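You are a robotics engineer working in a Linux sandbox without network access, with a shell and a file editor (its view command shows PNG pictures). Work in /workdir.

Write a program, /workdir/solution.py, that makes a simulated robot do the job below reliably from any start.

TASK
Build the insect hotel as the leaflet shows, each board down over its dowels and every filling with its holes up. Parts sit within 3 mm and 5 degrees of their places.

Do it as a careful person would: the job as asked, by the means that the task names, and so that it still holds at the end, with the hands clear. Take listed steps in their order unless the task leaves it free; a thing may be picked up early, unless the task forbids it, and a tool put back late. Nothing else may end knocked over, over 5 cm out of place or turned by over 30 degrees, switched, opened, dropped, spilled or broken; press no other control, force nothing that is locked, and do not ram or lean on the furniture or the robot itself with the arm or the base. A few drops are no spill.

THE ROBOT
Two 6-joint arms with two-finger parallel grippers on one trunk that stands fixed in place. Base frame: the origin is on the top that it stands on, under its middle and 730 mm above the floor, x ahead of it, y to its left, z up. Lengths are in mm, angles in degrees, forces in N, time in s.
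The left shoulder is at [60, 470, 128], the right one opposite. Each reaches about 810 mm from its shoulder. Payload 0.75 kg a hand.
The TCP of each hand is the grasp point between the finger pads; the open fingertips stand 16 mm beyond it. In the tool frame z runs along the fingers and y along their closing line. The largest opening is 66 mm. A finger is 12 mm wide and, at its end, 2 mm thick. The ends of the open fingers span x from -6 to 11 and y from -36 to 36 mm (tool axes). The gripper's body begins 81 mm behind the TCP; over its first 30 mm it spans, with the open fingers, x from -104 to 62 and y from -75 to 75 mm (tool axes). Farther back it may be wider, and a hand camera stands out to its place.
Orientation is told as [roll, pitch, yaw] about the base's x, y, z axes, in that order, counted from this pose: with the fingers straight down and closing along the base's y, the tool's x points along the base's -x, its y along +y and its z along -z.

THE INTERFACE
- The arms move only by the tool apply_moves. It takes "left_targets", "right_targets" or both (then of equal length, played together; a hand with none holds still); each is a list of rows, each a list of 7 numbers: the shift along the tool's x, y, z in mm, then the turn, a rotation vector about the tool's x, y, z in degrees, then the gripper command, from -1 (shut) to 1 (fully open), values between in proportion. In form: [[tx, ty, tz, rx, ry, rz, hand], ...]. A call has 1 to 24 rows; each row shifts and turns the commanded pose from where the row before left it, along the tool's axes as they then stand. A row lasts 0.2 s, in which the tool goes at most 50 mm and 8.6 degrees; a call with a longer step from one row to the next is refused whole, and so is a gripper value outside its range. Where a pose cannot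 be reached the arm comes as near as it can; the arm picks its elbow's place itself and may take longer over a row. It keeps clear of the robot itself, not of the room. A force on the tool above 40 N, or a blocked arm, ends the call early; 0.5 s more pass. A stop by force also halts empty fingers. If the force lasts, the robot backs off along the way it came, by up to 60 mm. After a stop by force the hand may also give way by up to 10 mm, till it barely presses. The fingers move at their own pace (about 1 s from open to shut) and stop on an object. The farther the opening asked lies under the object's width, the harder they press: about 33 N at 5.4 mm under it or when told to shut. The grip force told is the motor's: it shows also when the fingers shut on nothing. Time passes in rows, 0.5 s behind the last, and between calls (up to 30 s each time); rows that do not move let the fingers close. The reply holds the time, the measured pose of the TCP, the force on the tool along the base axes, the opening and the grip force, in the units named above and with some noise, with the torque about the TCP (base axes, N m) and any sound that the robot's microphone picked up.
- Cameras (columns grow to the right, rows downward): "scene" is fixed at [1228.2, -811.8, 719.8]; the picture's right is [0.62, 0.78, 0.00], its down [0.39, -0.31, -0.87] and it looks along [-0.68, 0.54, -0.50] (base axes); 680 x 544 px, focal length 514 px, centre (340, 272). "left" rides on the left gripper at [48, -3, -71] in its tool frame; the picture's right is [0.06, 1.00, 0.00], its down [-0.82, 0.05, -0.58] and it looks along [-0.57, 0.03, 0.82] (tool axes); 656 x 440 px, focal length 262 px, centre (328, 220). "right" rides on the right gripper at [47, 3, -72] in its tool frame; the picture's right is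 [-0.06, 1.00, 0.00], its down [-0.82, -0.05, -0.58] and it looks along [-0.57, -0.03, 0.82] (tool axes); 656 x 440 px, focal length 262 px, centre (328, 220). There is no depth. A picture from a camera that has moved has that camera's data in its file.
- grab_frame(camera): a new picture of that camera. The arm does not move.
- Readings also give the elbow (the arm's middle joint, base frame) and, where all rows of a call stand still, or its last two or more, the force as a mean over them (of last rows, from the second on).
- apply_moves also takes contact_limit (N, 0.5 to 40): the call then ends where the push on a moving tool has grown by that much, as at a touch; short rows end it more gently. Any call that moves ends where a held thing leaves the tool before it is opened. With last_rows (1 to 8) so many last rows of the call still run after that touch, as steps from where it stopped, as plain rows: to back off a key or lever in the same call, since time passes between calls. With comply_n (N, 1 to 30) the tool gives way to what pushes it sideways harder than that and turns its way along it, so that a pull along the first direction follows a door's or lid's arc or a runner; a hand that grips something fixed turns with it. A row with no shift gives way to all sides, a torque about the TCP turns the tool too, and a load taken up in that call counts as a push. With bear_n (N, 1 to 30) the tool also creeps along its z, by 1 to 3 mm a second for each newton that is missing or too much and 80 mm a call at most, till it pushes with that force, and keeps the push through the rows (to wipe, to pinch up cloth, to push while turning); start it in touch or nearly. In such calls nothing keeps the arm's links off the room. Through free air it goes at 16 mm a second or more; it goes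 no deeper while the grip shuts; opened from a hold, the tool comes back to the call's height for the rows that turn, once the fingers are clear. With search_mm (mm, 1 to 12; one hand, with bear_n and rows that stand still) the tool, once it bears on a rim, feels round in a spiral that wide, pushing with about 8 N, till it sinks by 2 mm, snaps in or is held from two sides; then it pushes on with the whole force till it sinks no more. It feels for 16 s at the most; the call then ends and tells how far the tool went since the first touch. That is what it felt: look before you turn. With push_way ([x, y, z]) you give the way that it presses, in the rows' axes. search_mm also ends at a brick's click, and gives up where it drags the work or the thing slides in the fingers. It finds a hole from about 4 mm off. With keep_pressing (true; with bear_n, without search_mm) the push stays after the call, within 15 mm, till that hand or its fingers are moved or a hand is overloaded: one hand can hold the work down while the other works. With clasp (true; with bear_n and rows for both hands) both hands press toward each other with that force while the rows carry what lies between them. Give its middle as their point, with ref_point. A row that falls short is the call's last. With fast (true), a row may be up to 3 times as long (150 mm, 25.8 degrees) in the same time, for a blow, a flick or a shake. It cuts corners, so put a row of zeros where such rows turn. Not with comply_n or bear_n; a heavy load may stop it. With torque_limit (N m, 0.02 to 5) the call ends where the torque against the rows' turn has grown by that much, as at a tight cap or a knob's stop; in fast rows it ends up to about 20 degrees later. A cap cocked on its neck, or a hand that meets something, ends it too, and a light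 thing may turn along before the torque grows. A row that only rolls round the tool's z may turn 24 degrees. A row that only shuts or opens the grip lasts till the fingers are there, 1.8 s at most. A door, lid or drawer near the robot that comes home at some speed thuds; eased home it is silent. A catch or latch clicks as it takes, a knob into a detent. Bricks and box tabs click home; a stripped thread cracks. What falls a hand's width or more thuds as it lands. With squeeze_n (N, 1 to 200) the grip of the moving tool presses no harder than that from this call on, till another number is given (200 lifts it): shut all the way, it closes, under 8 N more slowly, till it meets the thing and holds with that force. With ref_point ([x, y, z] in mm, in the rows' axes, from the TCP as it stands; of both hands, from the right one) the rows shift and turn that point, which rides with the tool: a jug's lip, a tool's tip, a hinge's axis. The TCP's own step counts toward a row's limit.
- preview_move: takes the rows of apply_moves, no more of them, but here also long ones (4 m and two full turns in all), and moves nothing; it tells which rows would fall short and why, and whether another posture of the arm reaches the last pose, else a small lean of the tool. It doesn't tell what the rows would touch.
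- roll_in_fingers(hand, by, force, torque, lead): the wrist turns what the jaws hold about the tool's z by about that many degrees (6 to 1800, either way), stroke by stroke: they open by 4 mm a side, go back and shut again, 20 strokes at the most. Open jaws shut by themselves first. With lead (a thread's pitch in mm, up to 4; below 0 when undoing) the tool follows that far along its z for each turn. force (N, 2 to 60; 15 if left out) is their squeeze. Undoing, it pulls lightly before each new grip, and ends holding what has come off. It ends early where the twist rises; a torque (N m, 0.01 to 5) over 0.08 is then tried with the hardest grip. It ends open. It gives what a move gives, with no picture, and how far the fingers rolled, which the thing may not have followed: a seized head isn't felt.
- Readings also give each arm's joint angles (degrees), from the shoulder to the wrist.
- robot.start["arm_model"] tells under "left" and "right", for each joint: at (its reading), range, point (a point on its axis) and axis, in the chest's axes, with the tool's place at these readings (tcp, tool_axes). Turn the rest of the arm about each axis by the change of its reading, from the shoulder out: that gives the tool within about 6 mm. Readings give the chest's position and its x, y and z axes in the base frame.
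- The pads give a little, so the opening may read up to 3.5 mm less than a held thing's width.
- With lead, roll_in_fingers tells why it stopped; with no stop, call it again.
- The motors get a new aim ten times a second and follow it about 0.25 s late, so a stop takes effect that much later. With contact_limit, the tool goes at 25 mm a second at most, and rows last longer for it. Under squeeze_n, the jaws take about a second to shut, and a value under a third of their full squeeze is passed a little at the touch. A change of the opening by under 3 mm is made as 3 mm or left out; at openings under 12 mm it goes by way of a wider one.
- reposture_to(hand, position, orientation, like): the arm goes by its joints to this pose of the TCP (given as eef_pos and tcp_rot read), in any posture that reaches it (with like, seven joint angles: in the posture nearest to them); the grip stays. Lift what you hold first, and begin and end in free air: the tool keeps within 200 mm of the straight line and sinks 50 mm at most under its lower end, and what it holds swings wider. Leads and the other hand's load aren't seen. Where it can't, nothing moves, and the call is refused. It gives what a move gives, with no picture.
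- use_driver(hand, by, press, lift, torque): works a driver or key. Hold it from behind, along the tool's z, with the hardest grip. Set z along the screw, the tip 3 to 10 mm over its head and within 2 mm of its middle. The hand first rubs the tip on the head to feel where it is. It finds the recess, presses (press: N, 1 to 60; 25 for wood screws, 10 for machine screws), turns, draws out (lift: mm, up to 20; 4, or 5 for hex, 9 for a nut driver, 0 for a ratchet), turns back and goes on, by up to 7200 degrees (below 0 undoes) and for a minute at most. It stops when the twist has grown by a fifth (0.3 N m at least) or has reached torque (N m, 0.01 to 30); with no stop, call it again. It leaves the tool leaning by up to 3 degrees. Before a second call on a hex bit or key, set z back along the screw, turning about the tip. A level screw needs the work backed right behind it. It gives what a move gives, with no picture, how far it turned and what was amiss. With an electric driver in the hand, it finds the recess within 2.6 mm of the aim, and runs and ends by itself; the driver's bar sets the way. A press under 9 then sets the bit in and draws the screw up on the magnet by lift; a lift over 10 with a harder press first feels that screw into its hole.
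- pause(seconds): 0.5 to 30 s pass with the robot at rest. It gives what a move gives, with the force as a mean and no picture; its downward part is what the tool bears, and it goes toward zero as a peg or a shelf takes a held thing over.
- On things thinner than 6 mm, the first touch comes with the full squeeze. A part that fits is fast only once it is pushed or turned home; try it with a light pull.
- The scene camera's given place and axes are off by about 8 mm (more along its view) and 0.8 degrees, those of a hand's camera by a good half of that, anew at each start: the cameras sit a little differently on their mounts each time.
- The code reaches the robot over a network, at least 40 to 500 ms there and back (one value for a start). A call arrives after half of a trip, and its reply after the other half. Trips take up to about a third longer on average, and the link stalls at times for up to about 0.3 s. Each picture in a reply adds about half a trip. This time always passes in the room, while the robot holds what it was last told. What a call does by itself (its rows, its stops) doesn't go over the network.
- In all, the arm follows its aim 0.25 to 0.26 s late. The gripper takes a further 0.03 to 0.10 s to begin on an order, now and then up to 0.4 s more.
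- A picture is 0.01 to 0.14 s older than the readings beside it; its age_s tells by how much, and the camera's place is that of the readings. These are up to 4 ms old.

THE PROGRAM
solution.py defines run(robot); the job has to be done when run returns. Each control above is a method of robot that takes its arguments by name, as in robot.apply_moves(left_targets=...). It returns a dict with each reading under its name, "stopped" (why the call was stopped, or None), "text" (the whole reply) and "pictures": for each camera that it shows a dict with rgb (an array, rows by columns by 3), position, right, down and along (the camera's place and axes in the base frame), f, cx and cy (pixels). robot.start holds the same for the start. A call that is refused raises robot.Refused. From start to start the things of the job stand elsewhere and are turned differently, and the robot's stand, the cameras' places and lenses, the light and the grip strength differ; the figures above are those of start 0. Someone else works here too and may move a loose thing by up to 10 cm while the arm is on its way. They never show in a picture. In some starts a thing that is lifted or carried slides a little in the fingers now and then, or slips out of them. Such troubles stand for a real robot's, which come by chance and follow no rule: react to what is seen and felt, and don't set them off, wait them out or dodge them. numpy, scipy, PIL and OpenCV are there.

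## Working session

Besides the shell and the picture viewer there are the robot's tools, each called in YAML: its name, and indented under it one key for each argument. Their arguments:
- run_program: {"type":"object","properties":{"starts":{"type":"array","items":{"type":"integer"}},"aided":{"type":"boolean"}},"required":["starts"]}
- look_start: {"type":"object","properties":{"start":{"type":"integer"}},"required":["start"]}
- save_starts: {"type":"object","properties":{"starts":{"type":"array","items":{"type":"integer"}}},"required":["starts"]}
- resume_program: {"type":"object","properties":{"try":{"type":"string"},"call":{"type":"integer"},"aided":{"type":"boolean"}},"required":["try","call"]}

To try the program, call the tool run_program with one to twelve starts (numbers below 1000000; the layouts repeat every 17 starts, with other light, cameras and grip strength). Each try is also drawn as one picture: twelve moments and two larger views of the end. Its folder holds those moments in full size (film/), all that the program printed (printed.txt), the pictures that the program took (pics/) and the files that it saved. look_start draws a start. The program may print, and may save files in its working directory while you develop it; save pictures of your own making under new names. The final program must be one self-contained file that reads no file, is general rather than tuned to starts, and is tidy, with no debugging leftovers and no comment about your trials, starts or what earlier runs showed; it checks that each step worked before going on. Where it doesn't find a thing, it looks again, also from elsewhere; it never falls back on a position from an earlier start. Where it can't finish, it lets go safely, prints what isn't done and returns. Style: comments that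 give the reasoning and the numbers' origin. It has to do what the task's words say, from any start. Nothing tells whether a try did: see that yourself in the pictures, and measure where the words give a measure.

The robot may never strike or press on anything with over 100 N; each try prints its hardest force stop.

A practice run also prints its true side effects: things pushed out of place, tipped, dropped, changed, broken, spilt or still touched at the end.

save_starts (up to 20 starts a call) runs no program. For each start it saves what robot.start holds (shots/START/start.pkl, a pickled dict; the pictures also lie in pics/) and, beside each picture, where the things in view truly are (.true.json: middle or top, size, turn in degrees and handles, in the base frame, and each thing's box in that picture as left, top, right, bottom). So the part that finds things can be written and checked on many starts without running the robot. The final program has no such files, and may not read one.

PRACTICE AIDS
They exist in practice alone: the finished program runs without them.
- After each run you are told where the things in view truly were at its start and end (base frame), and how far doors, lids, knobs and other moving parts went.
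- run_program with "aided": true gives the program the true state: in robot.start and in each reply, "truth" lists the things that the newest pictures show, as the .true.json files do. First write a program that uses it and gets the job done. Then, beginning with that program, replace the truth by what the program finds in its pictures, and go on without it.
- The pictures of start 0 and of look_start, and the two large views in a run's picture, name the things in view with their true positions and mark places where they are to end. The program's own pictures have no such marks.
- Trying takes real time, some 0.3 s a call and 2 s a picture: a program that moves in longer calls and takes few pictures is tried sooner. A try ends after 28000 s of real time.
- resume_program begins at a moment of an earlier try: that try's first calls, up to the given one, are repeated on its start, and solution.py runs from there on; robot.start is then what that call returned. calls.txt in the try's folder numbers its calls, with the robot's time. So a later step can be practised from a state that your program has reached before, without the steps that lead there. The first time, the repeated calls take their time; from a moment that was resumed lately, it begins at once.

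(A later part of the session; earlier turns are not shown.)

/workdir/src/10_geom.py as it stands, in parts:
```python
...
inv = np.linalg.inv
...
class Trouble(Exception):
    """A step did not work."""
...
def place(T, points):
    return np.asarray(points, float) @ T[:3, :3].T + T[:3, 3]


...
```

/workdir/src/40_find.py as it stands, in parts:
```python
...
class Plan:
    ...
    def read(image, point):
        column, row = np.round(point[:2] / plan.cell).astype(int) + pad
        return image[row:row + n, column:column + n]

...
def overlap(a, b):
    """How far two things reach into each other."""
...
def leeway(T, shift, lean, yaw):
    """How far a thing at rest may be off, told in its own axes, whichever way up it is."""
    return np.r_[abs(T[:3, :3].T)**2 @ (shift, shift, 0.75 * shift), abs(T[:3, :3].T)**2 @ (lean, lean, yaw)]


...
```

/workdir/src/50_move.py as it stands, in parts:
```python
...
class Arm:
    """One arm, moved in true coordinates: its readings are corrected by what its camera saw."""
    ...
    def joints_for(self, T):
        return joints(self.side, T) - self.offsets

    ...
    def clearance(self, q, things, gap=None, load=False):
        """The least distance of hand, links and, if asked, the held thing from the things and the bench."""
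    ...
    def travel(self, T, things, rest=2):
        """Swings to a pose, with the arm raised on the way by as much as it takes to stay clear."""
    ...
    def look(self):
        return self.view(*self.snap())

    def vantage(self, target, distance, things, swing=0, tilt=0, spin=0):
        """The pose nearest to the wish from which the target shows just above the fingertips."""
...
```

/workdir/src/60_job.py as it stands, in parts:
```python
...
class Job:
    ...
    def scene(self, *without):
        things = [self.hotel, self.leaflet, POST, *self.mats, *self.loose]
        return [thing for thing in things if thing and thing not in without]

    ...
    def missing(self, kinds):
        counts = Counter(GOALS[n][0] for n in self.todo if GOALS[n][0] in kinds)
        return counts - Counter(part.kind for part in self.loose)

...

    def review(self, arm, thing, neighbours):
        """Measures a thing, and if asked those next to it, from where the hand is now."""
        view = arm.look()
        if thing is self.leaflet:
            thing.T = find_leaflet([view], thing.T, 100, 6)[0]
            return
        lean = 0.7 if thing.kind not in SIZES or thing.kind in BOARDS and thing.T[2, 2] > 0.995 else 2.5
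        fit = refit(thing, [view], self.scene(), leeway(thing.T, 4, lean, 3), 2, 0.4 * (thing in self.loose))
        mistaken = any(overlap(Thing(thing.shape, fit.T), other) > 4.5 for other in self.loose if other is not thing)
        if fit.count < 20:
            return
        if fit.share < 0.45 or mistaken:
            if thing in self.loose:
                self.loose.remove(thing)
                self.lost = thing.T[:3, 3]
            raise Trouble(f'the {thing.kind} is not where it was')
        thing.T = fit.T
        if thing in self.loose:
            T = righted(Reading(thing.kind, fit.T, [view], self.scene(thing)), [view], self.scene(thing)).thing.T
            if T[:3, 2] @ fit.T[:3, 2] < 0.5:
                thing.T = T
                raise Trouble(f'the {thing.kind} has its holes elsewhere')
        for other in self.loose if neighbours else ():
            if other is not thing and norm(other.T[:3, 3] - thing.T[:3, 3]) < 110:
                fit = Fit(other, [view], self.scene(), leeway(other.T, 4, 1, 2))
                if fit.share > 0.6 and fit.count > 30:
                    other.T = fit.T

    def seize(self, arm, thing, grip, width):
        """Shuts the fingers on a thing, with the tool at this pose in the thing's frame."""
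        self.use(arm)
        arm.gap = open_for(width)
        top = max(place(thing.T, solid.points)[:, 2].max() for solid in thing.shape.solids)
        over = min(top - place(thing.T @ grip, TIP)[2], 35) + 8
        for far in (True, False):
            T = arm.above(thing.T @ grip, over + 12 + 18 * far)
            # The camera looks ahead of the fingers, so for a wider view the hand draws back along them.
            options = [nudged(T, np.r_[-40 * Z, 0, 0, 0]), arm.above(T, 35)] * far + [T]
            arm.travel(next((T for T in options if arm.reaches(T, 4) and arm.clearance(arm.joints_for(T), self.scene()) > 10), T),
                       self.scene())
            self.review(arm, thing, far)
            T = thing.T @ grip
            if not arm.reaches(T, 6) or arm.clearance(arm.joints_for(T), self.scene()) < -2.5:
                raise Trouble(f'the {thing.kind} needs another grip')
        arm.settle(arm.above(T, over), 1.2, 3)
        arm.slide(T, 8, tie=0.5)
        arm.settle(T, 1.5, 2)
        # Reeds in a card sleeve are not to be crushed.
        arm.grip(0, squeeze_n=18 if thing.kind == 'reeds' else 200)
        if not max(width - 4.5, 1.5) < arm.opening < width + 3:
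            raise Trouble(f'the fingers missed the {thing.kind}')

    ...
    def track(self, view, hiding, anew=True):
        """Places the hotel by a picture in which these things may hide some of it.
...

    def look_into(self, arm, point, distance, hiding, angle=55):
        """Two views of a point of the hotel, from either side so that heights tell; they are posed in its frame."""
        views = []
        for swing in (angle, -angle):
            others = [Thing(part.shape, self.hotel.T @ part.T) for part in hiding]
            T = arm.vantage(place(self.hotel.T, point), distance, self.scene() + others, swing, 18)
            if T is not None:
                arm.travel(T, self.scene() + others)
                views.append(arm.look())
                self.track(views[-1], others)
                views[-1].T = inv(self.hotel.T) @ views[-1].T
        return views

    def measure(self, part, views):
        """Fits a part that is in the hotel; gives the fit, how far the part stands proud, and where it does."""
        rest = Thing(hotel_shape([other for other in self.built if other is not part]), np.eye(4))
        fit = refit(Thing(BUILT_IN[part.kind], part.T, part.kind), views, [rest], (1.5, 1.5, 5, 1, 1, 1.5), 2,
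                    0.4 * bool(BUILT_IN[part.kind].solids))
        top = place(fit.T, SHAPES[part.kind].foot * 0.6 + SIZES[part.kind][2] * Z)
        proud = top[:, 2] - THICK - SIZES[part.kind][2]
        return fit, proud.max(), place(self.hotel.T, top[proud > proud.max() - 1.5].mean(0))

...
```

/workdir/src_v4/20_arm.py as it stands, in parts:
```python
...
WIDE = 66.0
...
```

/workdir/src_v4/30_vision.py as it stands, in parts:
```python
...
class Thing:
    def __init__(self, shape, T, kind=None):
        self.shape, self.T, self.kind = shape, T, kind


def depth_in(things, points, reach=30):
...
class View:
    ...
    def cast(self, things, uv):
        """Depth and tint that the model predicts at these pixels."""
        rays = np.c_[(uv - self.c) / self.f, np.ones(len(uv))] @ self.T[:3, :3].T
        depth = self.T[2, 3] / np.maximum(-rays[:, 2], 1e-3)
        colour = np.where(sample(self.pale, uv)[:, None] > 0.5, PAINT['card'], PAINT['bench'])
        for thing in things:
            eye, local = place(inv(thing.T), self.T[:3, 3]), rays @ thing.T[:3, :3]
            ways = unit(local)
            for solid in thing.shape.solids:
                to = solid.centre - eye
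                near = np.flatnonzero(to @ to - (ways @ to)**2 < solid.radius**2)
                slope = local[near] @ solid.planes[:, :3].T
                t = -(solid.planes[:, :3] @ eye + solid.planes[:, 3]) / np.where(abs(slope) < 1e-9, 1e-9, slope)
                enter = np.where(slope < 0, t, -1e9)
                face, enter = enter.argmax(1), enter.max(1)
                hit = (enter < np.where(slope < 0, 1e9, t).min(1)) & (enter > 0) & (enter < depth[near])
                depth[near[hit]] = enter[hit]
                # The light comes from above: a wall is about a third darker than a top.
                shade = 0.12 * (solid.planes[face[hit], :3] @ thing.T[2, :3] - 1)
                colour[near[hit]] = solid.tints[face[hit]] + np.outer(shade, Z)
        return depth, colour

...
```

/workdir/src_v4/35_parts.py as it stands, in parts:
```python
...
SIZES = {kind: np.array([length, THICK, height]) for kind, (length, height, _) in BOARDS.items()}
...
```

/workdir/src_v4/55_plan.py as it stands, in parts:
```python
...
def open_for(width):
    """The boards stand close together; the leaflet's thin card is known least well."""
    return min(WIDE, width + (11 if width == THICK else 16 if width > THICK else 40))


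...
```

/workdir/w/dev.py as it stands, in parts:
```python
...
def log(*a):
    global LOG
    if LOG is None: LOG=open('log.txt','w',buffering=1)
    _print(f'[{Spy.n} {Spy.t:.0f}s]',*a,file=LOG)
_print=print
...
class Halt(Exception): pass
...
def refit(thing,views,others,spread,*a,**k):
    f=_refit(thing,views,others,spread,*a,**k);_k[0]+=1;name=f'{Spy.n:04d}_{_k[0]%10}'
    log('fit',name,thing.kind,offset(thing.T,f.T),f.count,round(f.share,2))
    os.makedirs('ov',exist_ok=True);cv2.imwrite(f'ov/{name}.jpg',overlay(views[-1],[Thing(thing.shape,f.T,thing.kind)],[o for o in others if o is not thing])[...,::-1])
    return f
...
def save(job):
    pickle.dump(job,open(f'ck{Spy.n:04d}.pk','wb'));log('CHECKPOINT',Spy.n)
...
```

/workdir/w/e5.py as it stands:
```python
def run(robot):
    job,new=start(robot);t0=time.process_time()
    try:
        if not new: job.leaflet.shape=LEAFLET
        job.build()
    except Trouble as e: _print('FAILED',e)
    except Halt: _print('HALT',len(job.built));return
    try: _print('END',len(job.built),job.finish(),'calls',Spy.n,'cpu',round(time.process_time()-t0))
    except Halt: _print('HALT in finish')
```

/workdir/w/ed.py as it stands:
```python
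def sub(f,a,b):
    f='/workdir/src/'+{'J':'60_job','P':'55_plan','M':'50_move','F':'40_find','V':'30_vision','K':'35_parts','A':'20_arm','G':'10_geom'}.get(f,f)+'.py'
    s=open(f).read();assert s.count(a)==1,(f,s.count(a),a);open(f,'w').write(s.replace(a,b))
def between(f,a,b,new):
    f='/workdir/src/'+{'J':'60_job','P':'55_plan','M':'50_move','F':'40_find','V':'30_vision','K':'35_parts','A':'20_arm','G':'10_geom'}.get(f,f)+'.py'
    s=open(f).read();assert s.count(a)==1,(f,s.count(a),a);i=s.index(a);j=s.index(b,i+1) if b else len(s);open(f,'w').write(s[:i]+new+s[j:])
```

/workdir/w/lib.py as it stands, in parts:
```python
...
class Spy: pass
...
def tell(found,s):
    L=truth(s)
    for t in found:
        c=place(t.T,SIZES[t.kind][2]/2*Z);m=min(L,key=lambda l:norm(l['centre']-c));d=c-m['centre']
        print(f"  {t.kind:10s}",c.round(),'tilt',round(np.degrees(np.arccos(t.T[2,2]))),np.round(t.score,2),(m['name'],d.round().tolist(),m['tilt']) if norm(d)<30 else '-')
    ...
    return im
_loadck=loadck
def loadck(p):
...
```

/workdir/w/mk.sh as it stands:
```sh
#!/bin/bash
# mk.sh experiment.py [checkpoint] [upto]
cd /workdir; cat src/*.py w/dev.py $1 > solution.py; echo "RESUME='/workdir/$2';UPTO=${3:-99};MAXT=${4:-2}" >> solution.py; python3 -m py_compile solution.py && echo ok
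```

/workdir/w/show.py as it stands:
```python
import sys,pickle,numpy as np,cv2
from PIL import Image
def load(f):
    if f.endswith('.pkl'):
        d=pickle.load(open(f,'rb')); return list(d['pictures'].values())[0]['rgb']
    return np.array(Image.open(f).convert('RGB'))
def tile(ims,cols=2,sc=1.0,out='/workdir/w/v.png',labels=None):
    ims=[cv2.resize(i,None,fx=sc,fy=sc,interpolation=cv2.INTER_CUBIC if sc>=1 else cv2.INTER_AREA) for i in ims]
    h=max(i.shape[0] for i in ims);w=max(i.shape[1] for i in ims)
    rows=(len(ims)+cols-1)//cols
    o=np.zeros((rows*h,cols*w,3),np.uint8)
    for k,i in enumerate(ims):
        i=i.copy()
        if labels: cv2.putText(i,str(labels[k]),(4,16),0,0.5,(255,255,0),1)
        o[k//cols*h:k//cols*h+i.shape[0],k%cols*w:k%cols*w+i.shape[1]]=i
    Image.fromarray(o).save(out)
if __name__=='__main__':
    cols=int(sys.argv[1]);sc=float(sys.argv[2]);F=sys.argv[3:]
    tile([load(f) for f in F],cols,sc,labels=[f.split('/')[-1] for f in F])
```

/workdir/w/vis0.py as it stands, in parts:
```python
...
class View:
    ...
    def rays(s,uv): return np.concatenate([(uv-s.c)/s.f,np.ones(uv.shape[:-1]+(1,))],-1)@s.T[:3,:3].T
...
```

View /workdir/w/v.png

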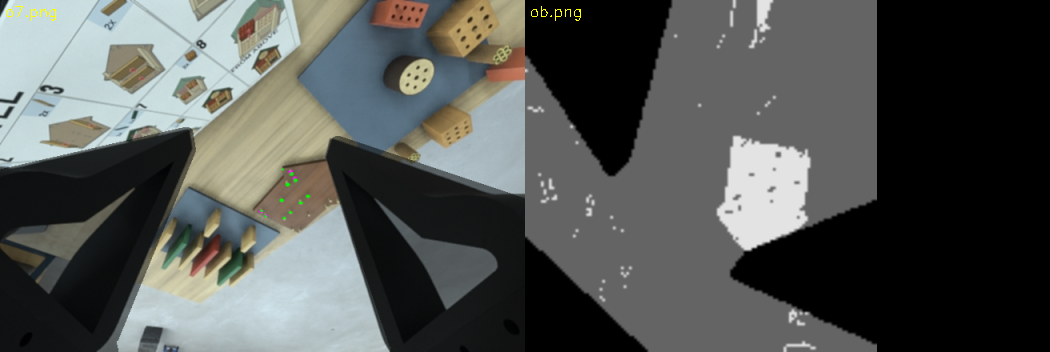

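```bash
cd /workdir; export OMP_NUM_THREADS=1 OPENBLAS_NUM_THREADS=1; cat > w/p.py <<'E'
exec(open('/workdir/w/ed.py').read())
sub('V','''        depth = self.T[2, 3] / np.maximum(-rays[:, 2], 1e-3)
''','''        depth = np.full(len(uv), 2000.0)
''')
sub('V','''"""Depth and tint that the model predicts at these pixels."""''','''"""Depth and tint that the model predicts at these pixels. The bench is a backdrop that hides nothing."""''')
sub('J','''    def review(self, arm, thing, neighbours):
        """Measures a thing, and if asked those next to it, from where the hand is now."""
''','''    def confirm(self, arm, part):
        """Looks at a part from either side, where it shows better than from over it; tells whether it is there."""
        views = self.side_views(arm, place(part.T, part.shape.solids[0].centre), 210, self.scene(), 45)
        fit = refit(part, views, self.scene(), leeway(part.T, 5, 2.5, 8), 2, 0.4)
        if fit.share < 0.55 or fit.count < 25 or self.clashes(part, fit.T):
            return False
        part.T, part.faint = fit.T, True
        return True

    def clashes(self, thing, T):
        return any(overlap(Thing(thing.shape, T), other) > 4.5 for other in self.loose if other is not thing)

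    def review(self, arm, thing, neighbours):
        """Measures a thing, and if asked those next to it, from where the hand is now."""
''')
between('J','''        mistaken = any(''','''        thing.T = fit.T
        if thing in self.loose:''','''        if fit.count < 20 or fit.share < 0.45 and thing.faint:
            return
        if fit.share < 0.45 or self.clashes(thing, fit.T):
            if thing in self.loose and (thing.faint or not self.confirm(arm, thing)):
                self.forget(thing)
            raise Trouble(f'the {thing.kind} does not show where it was')
''')
sub('J','''    def clashes(self''','''    def forget(self, part):
        self.loose.remove(part)
        self.lost = part.T[:3, 3]

    def clashes(self''')
sub('J','''            raise Trouble(f'the fingers missed the {thing.kind}')''','''            if thing.faint:
                self.forget(thing)
            raise Trouble(f'the fingers missed the {thing.kind}')''')
sub('V','''        self.shape, self.T, self.kind = shape, T, kind
''','''        self.shape, self.T, self.kind = shape, T, kind
        self.faint = False      # set if it is known to be there though it may not show from above
''')
between('J','    def look_into(','    def measure(self','''    def side_views(self, arm, target, distance, things, angle):
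        """Two views of a point, from either side so that heights tell."""
        views = []
        for swing in (angle, -angle):
            T = arm.vantage(target, distance, things, swing, 18)
            if T is not None:
                arm.travel(T, things)
                views.append(arm.look())
        return views

    def look_into(self, arm, point, distance, hiding, angle=55):
        """Side views of a point of the hotel, posed in its frame."""
        others = [Thing(part.shape, self.hotel.T @ part.T) for part in hiding]
        views = self.side_views(arm, place(self.hotel.T, point), distance, self.scene() + others, angle)
        for view in views:
            self.track(view, [Thing(part.shape, self.hotel.T @ part.T) for part in hiding])
            view.T = inv(self.hotel.T) @ view.T
        return views

''')
sub('J','''        arm.gap = open_for(width)
        top =''','''        # Where there is room, the fingers open wider.
        q = arm.joints_for(thing.T @ grip)
        wide = min(open_for(width) + 24, WIDE)
        arm.gap = wide if thing in self.loose and arm.clearance(q, self.scene(thing), wide) > 8 else open_for(width)
        top =''')
E
python3 w/p.py
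cat >> w/dev.py <<'E'
if not hasattr(Thing,'faint'): Thing.faint=False
E
sed -i "s/^_loadck=loadck/Thing.faint=False\n_loadck=loadck/" w/lib.py
cat > w/e6.py <<'E'
# drop test: lets the held part fall at a random moment of its way
import zlib
DROP=dict(left=None,done=set(),rng=None,job=None)
_send=Arm.send
def send(s,aims,**k):
    if s.held and DROP['left'] is not None and sys._getframe(2).f_code.co_name!='rise':
        if len(aims)>DROP['left']:
            n=DROP['left'];DROP['left']=None
            if n: _send(s,aims[:n],**k)
            s.gap=min(WIDE,s.opening+12);_send(s,(list(aims[n:])+[aims[-1]]*3)[:3],**k);s.gap=0;_send(s,[s.aim])
            s.way,s.aim=np.zeros(6),s.q.copy();log('DROPPED',s.held.kind,s.T[:3,3]);_print('dropped',s.held.kind,s.T[:3,3].round(),Spy.n)
            raise Trouble('dropped')
        DROP['left']-=len(aims)
    return _send(s,aims,**k)
Arm.send=send
_take2=Job.take
def take2(s,arm,part,g,k):
    DROP['left']=None;_take2(s,arm,part,g,k);n=len(s.built)
    rng=np.random.default_rng(int(abs(s.places[2][0])*1000)+n)
    if n not in DROP['done'] and rng.random()<PDROP: DROP['left']=int(rng.integers(0,42))
    DROP['done'].add(n)
Job.take=take2
_recover=Job.recover
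def recover(s):
    save(s)
    if s.failures>=6: raise Halt()
    _recover(s)
Job.recover=recover
_search=Job.search
def search(s,*a,**k):
    n=Spy.n;_search(s,*a,**k);log('SEARCHED',n,a[0],dict(s.missing(SIZES)));save(s)
    if 'truth' in Spy.last: log('TRUTH',[(t['name'][6:],t['centre'],t.get('tilt')) for t in Spy.last['truth'] if t.get('tilt',0)>5])
    DROP['n']=DROP.get('n',0)+1 if DROP.get('b')==len(s.built) else 0;DROP['b']=len(s.built)
    if DROP['n']>=4: raise Halt()
Job.search=search
PDROP=0.6
E
cat w/e5.py >> w/e6.py; w/mk.sh w/e6.py none 99 99
```

```text
ok
```

run_program:
  starts: [17,18,19,20,23,24,25,27]
  aided: true

```text
start 17: the program ran to its end; ended at 965 s after 364 calls; force stops 0; side effects: none; picture: runs/030_start17/film.png
truly, at the start (base frame, mm): hotel back board middle [498.0, 23.0, 12.0], turned -178.0 degrees; hotel side board middle [574.0, -310.0, 37.0], turned 88.0 degrees; hotel side board middle [407.0, -306.0, 37.0], turned 88.0 degrees; hotel cross board middle [490.0, -308.0, 37.0], turned 88.0 degrees; hotel cross board middle [658.0, -312.0, 37.0], turned 88.0 degrees; hotel divider middle [596.0, -179.0, 37.0], turned 88.0 degrees; hotel divider middle [486.0, -176.0, 37.0], turned 88.0 degrees; hotel ceiling board middle [532.0, -309.0, 37.0], turned 88.0 degrees; long roof board middle [449.0, -307.0, 41.0], turned 88.0 degrees; short roof board middle [616.0, -311.0, 41.0], turned 88.0 degrees; drilled nest block middle [592.0, 225.0, 34.0], turned 143.0 degrees; drilled nest block middle [543.0, 420.0, 34.0], turned -45.0 degrees; clay nest brick middle [513.0, 322.0, 34.0], turned -79.0 degrees; clay nest brick middle [687.0, 423.0, 13.0], turned -86.0 degrees; reed bundle middle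 [399.0, 432.0, 34.0], turned 131.0 degrees; reed bundle middle [509.0, 209.0, 34.0], turned 33.0 degrees
truly, at the end (base frame, mm): hotel back board middle [422.0, 22.0, 12.0], turned 8.0 degrees; hotel side board middle [494.0, -19.0, 40.0], turned 98.0 degrees; hotel side board middle [364.0, -37.0, 40.0], turned -82.0 degrees; hotel cross board middle [437.0, -87.0, 40.0], turned -172.0 degrees; hotel cross board middle [552.0, -215.0, 74.0], turned -133.0 degrees; hotel divider middle [650.0, -172.0, 15.0], turned 87.0 degrees; hotel divider middle [486.0, -176.0, 37.0], turned 88.0 degrees; hotel ceiling board middle [532.0, -309.0, 37.0], turned 89.0 degrees; long roof board middle [449.0, -307.0, 41.0], turned 88.0 degrees; short roof board middle [616.0, -311.0, 41.0], turned 88.0 degrees; drilled nest block middle [592.0, 225.0, 34.0], turned 143.0 degrees; drilled nest block middle [543.0, 420.0, 34.0], turned -45.0 degrees; clay nest brick middle [513.0, 322.0, 34.0], turned -79.0 degrees; clay nest brick middle [687.0, 423.0, 13.0], turned -86.0 degrees; reed bundle middle [399.0, 432.0, 34.0], turned 131.0 degrees; reed bundle middle [509.0, 209.0, 34.0], turned 33.0 degrees
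found 18 {} 2
dropped cross [ 472. -266.  176.] 186
TROUBLE 2 dropped
dropped cross [ 530. -142.  178.] 251
TROUBLE 3 dropped
HALT 3

start 18: the program ran to its end; ended at 991 s after 382 calls; force stops 0; side effects: none; picture: runs/030_start18/film.png
truly, at the start (base frame, mm): hotel back board middle [515.0, -78.0, 12.0], turned 85.0 degrees; hotel side board middle [573.0, -426.0, 37.0], turned 88.0 degrees; hotel side board middle [405.0, -420.0, 37.0], turned 88.0 degrees; hotel cross board middle [489.0, -423.0, 37.0], turned 88.0 degrees; hotel cross board middle [657.0, -429.0, 37.0], turned 88.0 degrees; hotel divider middle [596.0, -294.0, 37.0], turned 88.0 degrees; hotel divider middle [486.0, -290.0, 37.0], turned 88.0 degrees; hotel ceiling board middle [531.0, -424.0, 37.0], turned 88.0 degrees; long roof board middle [447.0, -421.0, 41.0], turned 88.0 degrees; short roof board middle [615.0, -427.0, 41.0], turned 88.0 degrees; drilled nest block middle [538.0, 75.0, 31.0], turned 101.0 degrees; drilled nest block middle [542.0, 331.0, 34.0], turned 97.0 degrees; clay nest brick middle [646.0, 347.0, 34.0], turned -156.0 degrees; clay nest brick middle [623.0, 264.0, 34.0], turned 150.0 degrees; reed bundle middle [352.0, 261.0, 13.0], turned -83.0 degrees; reed bundle middle [546.0, 160.0, 34.0], turned -97.0 degrees
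truly, at the end (base frame, mm): hotel back board middle [465.0, -121.0, 12.0], turned 82.0 degrees; hotel side board middle [507.0, -193.0, 40.0], turned -8.0 degrees; hotel side board middle [524.0, -62.0, 40.0], turned -8.0 degrees; hotel cross board middle [575.0, -136.0, 40.0], turned 82.0 degrees; hotel cross board middle [528.0, -150.0, 49.0], turned 85.0 degrees; hotel divider middle [596.0, -294.0, 37.0], turned 88.0 degrees; hotel divider middle [486.0, -290.0, 37.0], turned 88.0 degrees; hotel ceiling board middle [531.0, -424.0, 37.0], turned 88.0 degrees; long roof board middle [447.0, -421.0, 41.0], turned 88.0 degrees; short roof board middle [615.0, -427.0, 41.0], turned 88.0 degrees; drilled nest block middle [538.0, 75.0, 31.0], turned 101.0 degrees; drilled nest block middle [542.0, 331.0, 34.0], turned 97.0 degrees; clay nest brick middle [646.0, 347.0, 34.0], turned -156.0 degrees; clay nest brick middle [623.0, 264.0, 34.0], turned 150.0 degrees; reed bundle middle [352.0, 261.0, 13.0], turned -83.0 degrees; reed bundle middle [546.0, 160.0, 34.0], turned -97.0 degrees
found 17 {'reeds': 1} 2
dropped side [ 468. -175.   94.] 101
TROUBLE 0 dropped
dropped cross [ 497. -196.  151.] 259
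TROUBLE 3 dropped
HALT 3

start 19: the simulator could not run this start; take another

start 20: the program ran to its end; ended at 328 s after 142 calls; force stops 0; side effects: none; picture: runs/030_start20/film.png
truly, at the start (base frame, mm): hotel back board middle [509.0, -101.0, 12.0], turned 96.0 degrees; hotel side board middle [574.0, -427.0, 37.0], turned 88.0 degrees; hotel side board middle [406.0, -421.0, 37.0], turned 88.0 degrees; hotel cross board middle [490.0, -424.0, 37.0], turned 88.0 degrees; hotel cross board middle [658.0, -429.0, 37.0], turned 88.0 degrees; hotel divider middle [596.0, -295.0, 37.0], turned 88.0 degrees; hotel divider middle [486.0, -292.0, 37.0], turned 88.0 degrees; hotel ceiling board middle [532.0, -425.0, 37.0], turned 88.0 degrees; long roof board middle [448.0, -423.0, 41.0], turned 88.0 degrees; short roof board middle [616.0, -428.0, 41.0], turned 88.0 degrees; drilled nest block middle [621.0, 166.0, 34.0], turned 113.0 degrees; drilled nest block middle [470.0, 309.0, 34.0], turned 149.0 degrees; clay nest brick middle [619.0, 324.0, 34.0], turned 30.0 degrees; clay nest brick middle [397.0, 231.0, 34.0], turned 98.0 degrees; reed bundle middle [686.0, 246.0, 13.0], turned 87.0 degrees; reed bundle middle [554.0, 76.0, 25.0], turned 149.0 degrees
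truly, at the end (base frame, mm): hotel back board middle [449.0, -122.0, 12.0], turned 96.0 degrees; hotel side board middle [507.0, -183.0, 40.0], turned 6.0 degrees; hotel side board middle [414.0, -341.0, 15.0], turned 37.0 degrees; hotel cross board middle [490.0, -424.0, 37.0], turned 88.0 degrees; hotel cross board middle [658.0, -429.0, 37.0], turned 88.0 degrees; hotel divider middle [596.0, -295.0, 37.0], turned 88.0 degrees; hotel divider middle [486.0, -290.0, 37.0], turned 94.0 degrees; hotel ceiling board middle [532.0, -425.0, 37.0], turned 88.0 degrees; long roof board middle [448.0, -423.0, 41.0], turned 88.0 degrees; short roof board middle [616.0, -428.0, 41.0], turned 88.0 degrees; drilled nest block middle [621.0, 166.0, 34.0], turned 113.0 degrees; drilled nest block middle [470.0, 309.0, 34.0], turned 149.0 degrees; clay nest brick middle [619.0, 324.0, 34.0], turned 30.0 degrees; clay nest brick middle [397.0, 231.0, 34.0], turned 98.0 degrees; reed bundle middle [686.0, 246.0, 13.0], turned 87.0 degrees; reed bundle middle [554.0, 76.0, 25.0], turned 149.0 degrees
found 18 {} 2
dropped side [ 467. -186.   88.] 87
TROUBLE 0 dropped
dropped side [ 456. -314.  182.] 109
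TROUBLE 1 dropped
TROUBLE 1 the side cannot be brought to its place
TROUBLE 1 the side cannot be brought to its place
TROUBLE 1 the side cannot be brought to its place
TROUBLE 1 the side cannot be brought to its place
TROUBLE 1 the side cannot be brought to its place
HALT 1

start 23: the program ran to its end; ended at 955 s after 497 calls; force stops 0; side effects: none; picture: runs/030_start23/film.png
truly, at the start (base frame, mm): hotel back board middle [537.0, -46.0, 12.0], turned 93.0 degrees; hotel side board middle [612.0, -358.0, 37.0], turned 89.0 degrees; hotel side board middle [444.0, -354.0, 37.0], turned 89.0 degrees; hotel cross board middle [528.0, -356.0, 37.0], turned 89.0 degrees; hotel cross board middle [696.0, -359.0, 37.0], turned 89.0 degrees; hotel divider middle [633.0, -226.0, 37.0], turned 89.0 degrees; hotel divider middle [523.0, -224.0, 37.0], turned 89.0 degrees; hotel ceiling board middle [570.0, -357.0, 37.0], turned 89.0 degrees; long roof board middle [486.0, -355.0, 41.0], turned 89.0 degrees; short roof board middle [654.0, -359.0, 41.0], turned 89.0 degrees; drilled nest block middle [705.0, 124.0, 30.0], turned 108.0 degrees; drilled nest block middle [624.0, 388.0, 34.0], turned 143.0 degrees; clay nest brick middle [495.0, 387.0, 34.0], turned -155.0 degrees; clay nest brick middle [490.0, 262.0, 34.0], turned 126.0 degrees; reed bundle middle [408.0, 360.0, 13.0], turned -94.0 degrees; reed bundle middle [563.0, 105.0, 25.0], turned -142.0 degrees
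truly, at the end (base frame, mm): hotel back board middle [462.0, -39.0, 12.0], turned 5.0 degrees; hotel side board middle [401.0, -96.0, 40.0], turned -85.0 degrees; hotel side board middle [532.0, -84.0, 40.0], turned 95.0 degrees; hotel cross board middle [472.0, -150.0, 40.0], turned 5.0 degrees; hotel cross board middle [466.0, -84.0, 40.0], turned 5.0 degrees; hotel divider middle [463.0, -51.0, 40.0], turned 96.0 degrees; hotel divider middle [469.0, -117.0, 40.0], turned 95.0 degrees; hotel ceiling board middle [460.0, -18.0, 40.0], turned 5.0 degrees; long roof board middle [378.0, 26.0, 32.0], turned 59.0 degrees; short roof board middle [654.0, -358.0, 41.0], turned 88.0 degrees; drilled nest block middle [705.0, 124.0, 30.0], turned 108.0 degrees; drilled nest block middle [624.0, 388.0, 34.0], turned 143.0 degrees; clay nest brick middle [495.0, 387.0, 34.0], turned -155.0 degrees; clay nest brick middle [490.0, 262.0, 34.0], turned 126.0 degrees; reed bundle middle [408.0, 360.0, 13.0], turned -94.0 degrees; reed bundle middle [563.0, 105.0, 25.0], turned -142.0 degrees
found 18 {} 2
dropped cross [ 456. -144.  139.] 184
TROUBLE 2 dropped
dropped long roof [395.  -5. 157.] 413
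TROUBLE 7 dropped
TROUBLE 7 the long roof cannot be brought to its place
TROUBLE 7 the long roof cannot be brought to its place
TROUBLE 7 the long roof cannot be brought to its place
TROUBLE 7 the long roof cannot be brought to its place
TROUBLE 7 the long roof cannot be brought to its place
HALT 7

start 24: the program ran to its end; ended at 663 s after 274 calls; force stops 0; side effects: ih side r is still touched; picture: runs/030_start24/film.png
truly, at the start (base frame, mm): hotel back board middle [333.0, 17.0, 12.0], turned 38.0 degrees; hotel side board middle [188.0, -271.0, 37.0], turned 47.0 degrees; hotel side board middle [65.0, -156.0, 37.0], turned 47.0 degrees; hotel cross board middle [126.0, -214.0, 37.0], turned 47.0 degrees; hotel cross board middle [249.0, -328.0, 37.0], turned 47.0 degrees; hotel divider middle [291.0, -187.0, 37.0], turned 47.0 degrees; hotel divider middle [211.0, -112.0, 37.0], turned 47.0 degrees; hotel ceiling board middle [157.0, -242.0, 37.0], turned 47.0 degrees; long roof board middle [96.0, -185.0, 41.0], turned 47.0 degrees; short roof board middle [218.0, -300.0, 41.0], turned 47.0 degrees; drilled nest block middle [579.0, 16.0, 30.0], turned -137.0 degrees; drilled nest block middle [640.0, 292.0, 34.0], turned 114.0 degrees; clay nest brick middle [481.0, 320.0, 25.0], turned -137.0 degrees; clay nest brick middle [564.0, 254.0, 34.0], turned -135.0 degrees; reed bundle middle [660.0, 153.0, 34.0], turned 48.0 degrees; reed bundle middle [515.0, 184.0, 34.0], turned 133.0 degrees
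truly, at the end (base frame, mm): hotel back board middle [351.0, -93.0, 12.0], turned 42.0 degrees; hotel side board middle [337.0, -175.0, 40.0], turned 132.0 degrees; hotel side board middle [406.0, -128.0, 40.0], turned 140.0 degrees; hotel cross board middle [97.0, -224.0, 37.0], turned 42.0 degrees; hotel divider middle [263.0, -210.0, 37.0], turned 43.0 degrees; hotel divider middle [189.0, -130.0, 37.0], turned 42.0 degrees; hotel ceiling board middle [125.0, -255.0, 37.0], turned 42.0 degrees; long roof board middle [68.0, -193.0, 41.0], turned 42.0 degrees; short roof board middle [182.0, -317.0, 41.0], turned 43.0 degrees; drilled nest block middle [579.0, 16.0, 30.0], turned -137.0 degrees; drilled nest block middle [640.0, 292.0, 34.0], turned 114.0 degrees; clay nest brick middle [481.0, 320.0, 25.0], turned -137.0 degrees; clay nest brick middle [564.0, 254.0, 34.0], turned -135.0 degrees; reed bundle middle [660.0, 153.0, 34.0], turned 48.0 degrees; reed bundle middle [515.0, 184.0, 34.0], turned 133.0 degrees; reed bundle middle [409.0, 159.0, 25.0], turned 90.0 degrees
found 18 {} 2
TROUBLE 0 the hotel does not show where it was
dropped side [476. -95. 137.] 99
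TROUBLE 1 dropped
TROUBLE 1 the fingers missed the side
TROUBLE 1 the side does not show where it was
TROUBLE 1 the right arm stopped: stopped in row 3 (right hand): the held thing left the tool; the commanded pose is now the measured one
TROUBLE 1 the right arm stopped: stopped in row 3 (right hand): the held thing left the tool; the commanded pose is now the measured one
TROUBLE 1 the right arm stopped: stopped in row 3 (right hand): the held thing left the tool; the commanded pose is now the measured one
HALT 1

start 25: the program ran to its end; ended at 393 s after 178 calls; force stops 0; side effects: ih side r is still touched; picture: runs/030_start25/film.png
truly, at the start (base frame, mm): hotel back board middle [377.0, -12.0, 12.0], turned 27.0 degrees; hotel side board middle [179.0, -278.0, 37.0], turned 44.0 degrees; hotel side board middle [63.0, -156.0, 37.0], turned 44.0 degrees; hotel cross board middle [121.0, -217.0, 37.0], turned 44.0 degrees; hotel cross board middle [237.0, -339.0, 37.0], turned 44.0 degrees; hotel divider middle [287.0, -200.0, 37.0], turned 44.0 degrees; hotel divider middle [211.0, -120.0, 37.0], turned 44.0 degrees; hotel ceiling board middle [150.0, -248.0, 37.0], turned 44.0 degrees; long roof board middle [92.0, -187.0, 41.0], turned 44.0 degrees; short roof board middle [208.0, -308.0, 41.0], turned 44.0 degrees; drilled nest block middle [575.0, 59.0, 34.0], turned 56.0 degrees; drilled nest block middle [652.0, 284.0, 34.0], turned 51.0 degrees; clay nest brick middle [743.0, 243.0, 34.0], turned -109.0 degrees; clay nest brick middle [528.0, 279.0, 34.0], turned 47.0 degrees; reed bundle middle [626.0, 157.0, 34.0], turned 134.0 degrees; reed bundle middle [476.0, 97.0, 13.0], turned 130.0 degrees
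truly, at the end (base frame, mm): hotel back board middle [355.0, -45.0, 12.0], turned 34.0 degrees; hotel side board middle [329.0, -124.0, 40.0], turned 124.0 degrees; hotel side board middle [-111.0, -163.0, 112.0], turned 146.0 degrees; hotel cross board middle [121.0, -217.0, 37.0], turned 44.0 degrees; hotel cross board middle [237.0, -339.0, 37.0], turned 44.0 degrees; hotel divider middle [287.0, -200.0, 37.0], turned 44.0 degrees; hotel divider middle [211.0, -120.0, 37.0], turned 44.0 degrees; hotel ceiling board middle [150.0, -248.0, 37.0], turned 44.0 degrees; long roof board middle [92.0, -187.0, 41.0], turned 44.0 degrees; short roof board middle [208.0, -308.0, 41.0], turned 44.0 degrees; drilled nest block middle [575.0, 59.0, 34.0], turned 56.0 degrees; drilled nest block middle [652.0, 284.0, 34.0], turned 51.0 degrees; clay nest brick middle [743.0, 243.0, 34.0], turned -109.0 degrees; clay nest brick middle [528.0, 279.0, 34.0], turned 47.0 degrees; reed bundle middle [626.0, 157.0, 34.0], turned 134.0 degrees; reed bundle middle [476.0, 97.0, 13.0], turned 130.0 degrees
found 18 {} 2
dropped side [403. -65. 160.] 116
TROUBLE 1 dropped
TROUBLE 1 the right arm stopped: out of reach
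TROUBLE 1 the right arm stopped: out of reach
TROUBLE 1 the right arm stopped: out of reach
TROUBLE 1 the right arm stopped: out of reach
TROUBLE 1 the right arm stopped: out of reach
HALT 1

start 27: the program ran to its end; ended at 889 s after 291 calls; force stops 0; side effects: none; picture: runs/030_start27/film.png
truly, at the start (base frame, mm): hotel back board middle [581.0, -27.0, 12.0], turned 62.0 degrees; hotel side board middle [621.0, -368.0, 37.0], turned 93.0 degrees; hotel side board middle [453.0, -376.0, 37.0], turned 93.0 degrees; hotel cross board middle [537.0, -372.0, 37.0], turned 93.0 degrees; hotel cross board middle [705.0, -363.0, 37.0], turned 93.0 degrees; hotel divider middle [632.0, -235.0, 37.0], turned 93.0 degrees; hotel divider middle [522.0, -240.0, 37.0], turned 93.0 degrees; hotel ceiling board middle [579.0, -370.0, 37.0], turned 93.0 degrees; long roof board middle [495.0, -374.0, 41.0], turned 93.0 degrees; short roof board middle [663.0, -365.0, 41.0], turned 93.0 degrees; drilled nest block middle [558.0, 215.0, 34.0], turned 103.0 degrees; drilled nest block middle [570.0, 363.0, 34.0], turned 94.0 degrees; clay nest brick middle [681.0, 351.0, 34.0], turned -66.0 degrees; clay nest brick middle [421.0, 282.0, 30.0], turned 169.0 degrees; reed bundle middle [472.0, 328.0, 34.0], turned 84.0 degrees; reed bundle middle [729.0, 181.0, 25.0], turned 141.0 degrees
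truly, at the end (base frame, mm): hotel back board middle [493.0, -39.0, 12.0], turned -2.0 degrees; hotel side board middle [526.0, -96.0, 27.0], turned 86.0 degrees; hotel side board middle [425.0, -88.0, 40.0], turned -92.0 degrees; hotel cross board middle [537.0, -372.0, 37.0], turned 93.0 degrees; hotel cross board middle [705.0, -363.0, 37.0], turned 93.0 degrees; hotel divider middle [632.0, -235.0, 37.0], turned 93.0 degrees; hotel divider middle [522.0, -240.0, 37.0], turned 93.0 degrees; hotel ceiling board middle [579.0, -370.0, 37.0], turned 93.0 degrees; long roof board middle [495.0, -374.0, 41.0], turned 93.0 degrees; short roof board middle [663.0, -365.0, 41.0], turned 93.0 degrees; drilled nest block middle [558.0, 215.0, 34.0], turned 103.0 degrees; drilled nest block middle [570.0, 363.0, 34.0], turned 94.0 degrees; clay nest brick middle [681.0, 351.0, 34.0], turned -66.0 degrees; clay nest brick middle [421.0, 282.0, 30.0], turned 169.0 degrees; reed bundle middle [472.0, 328.0, 34.0], turned 84.0 degrees; reed bundle middle [729.0, 181.0, 25.0], turned 141.0 degrees
found 18 {} 2
dropped side [ 560. -131.  123.] 170
TROUBLE 1 dropped
HALT 1
```

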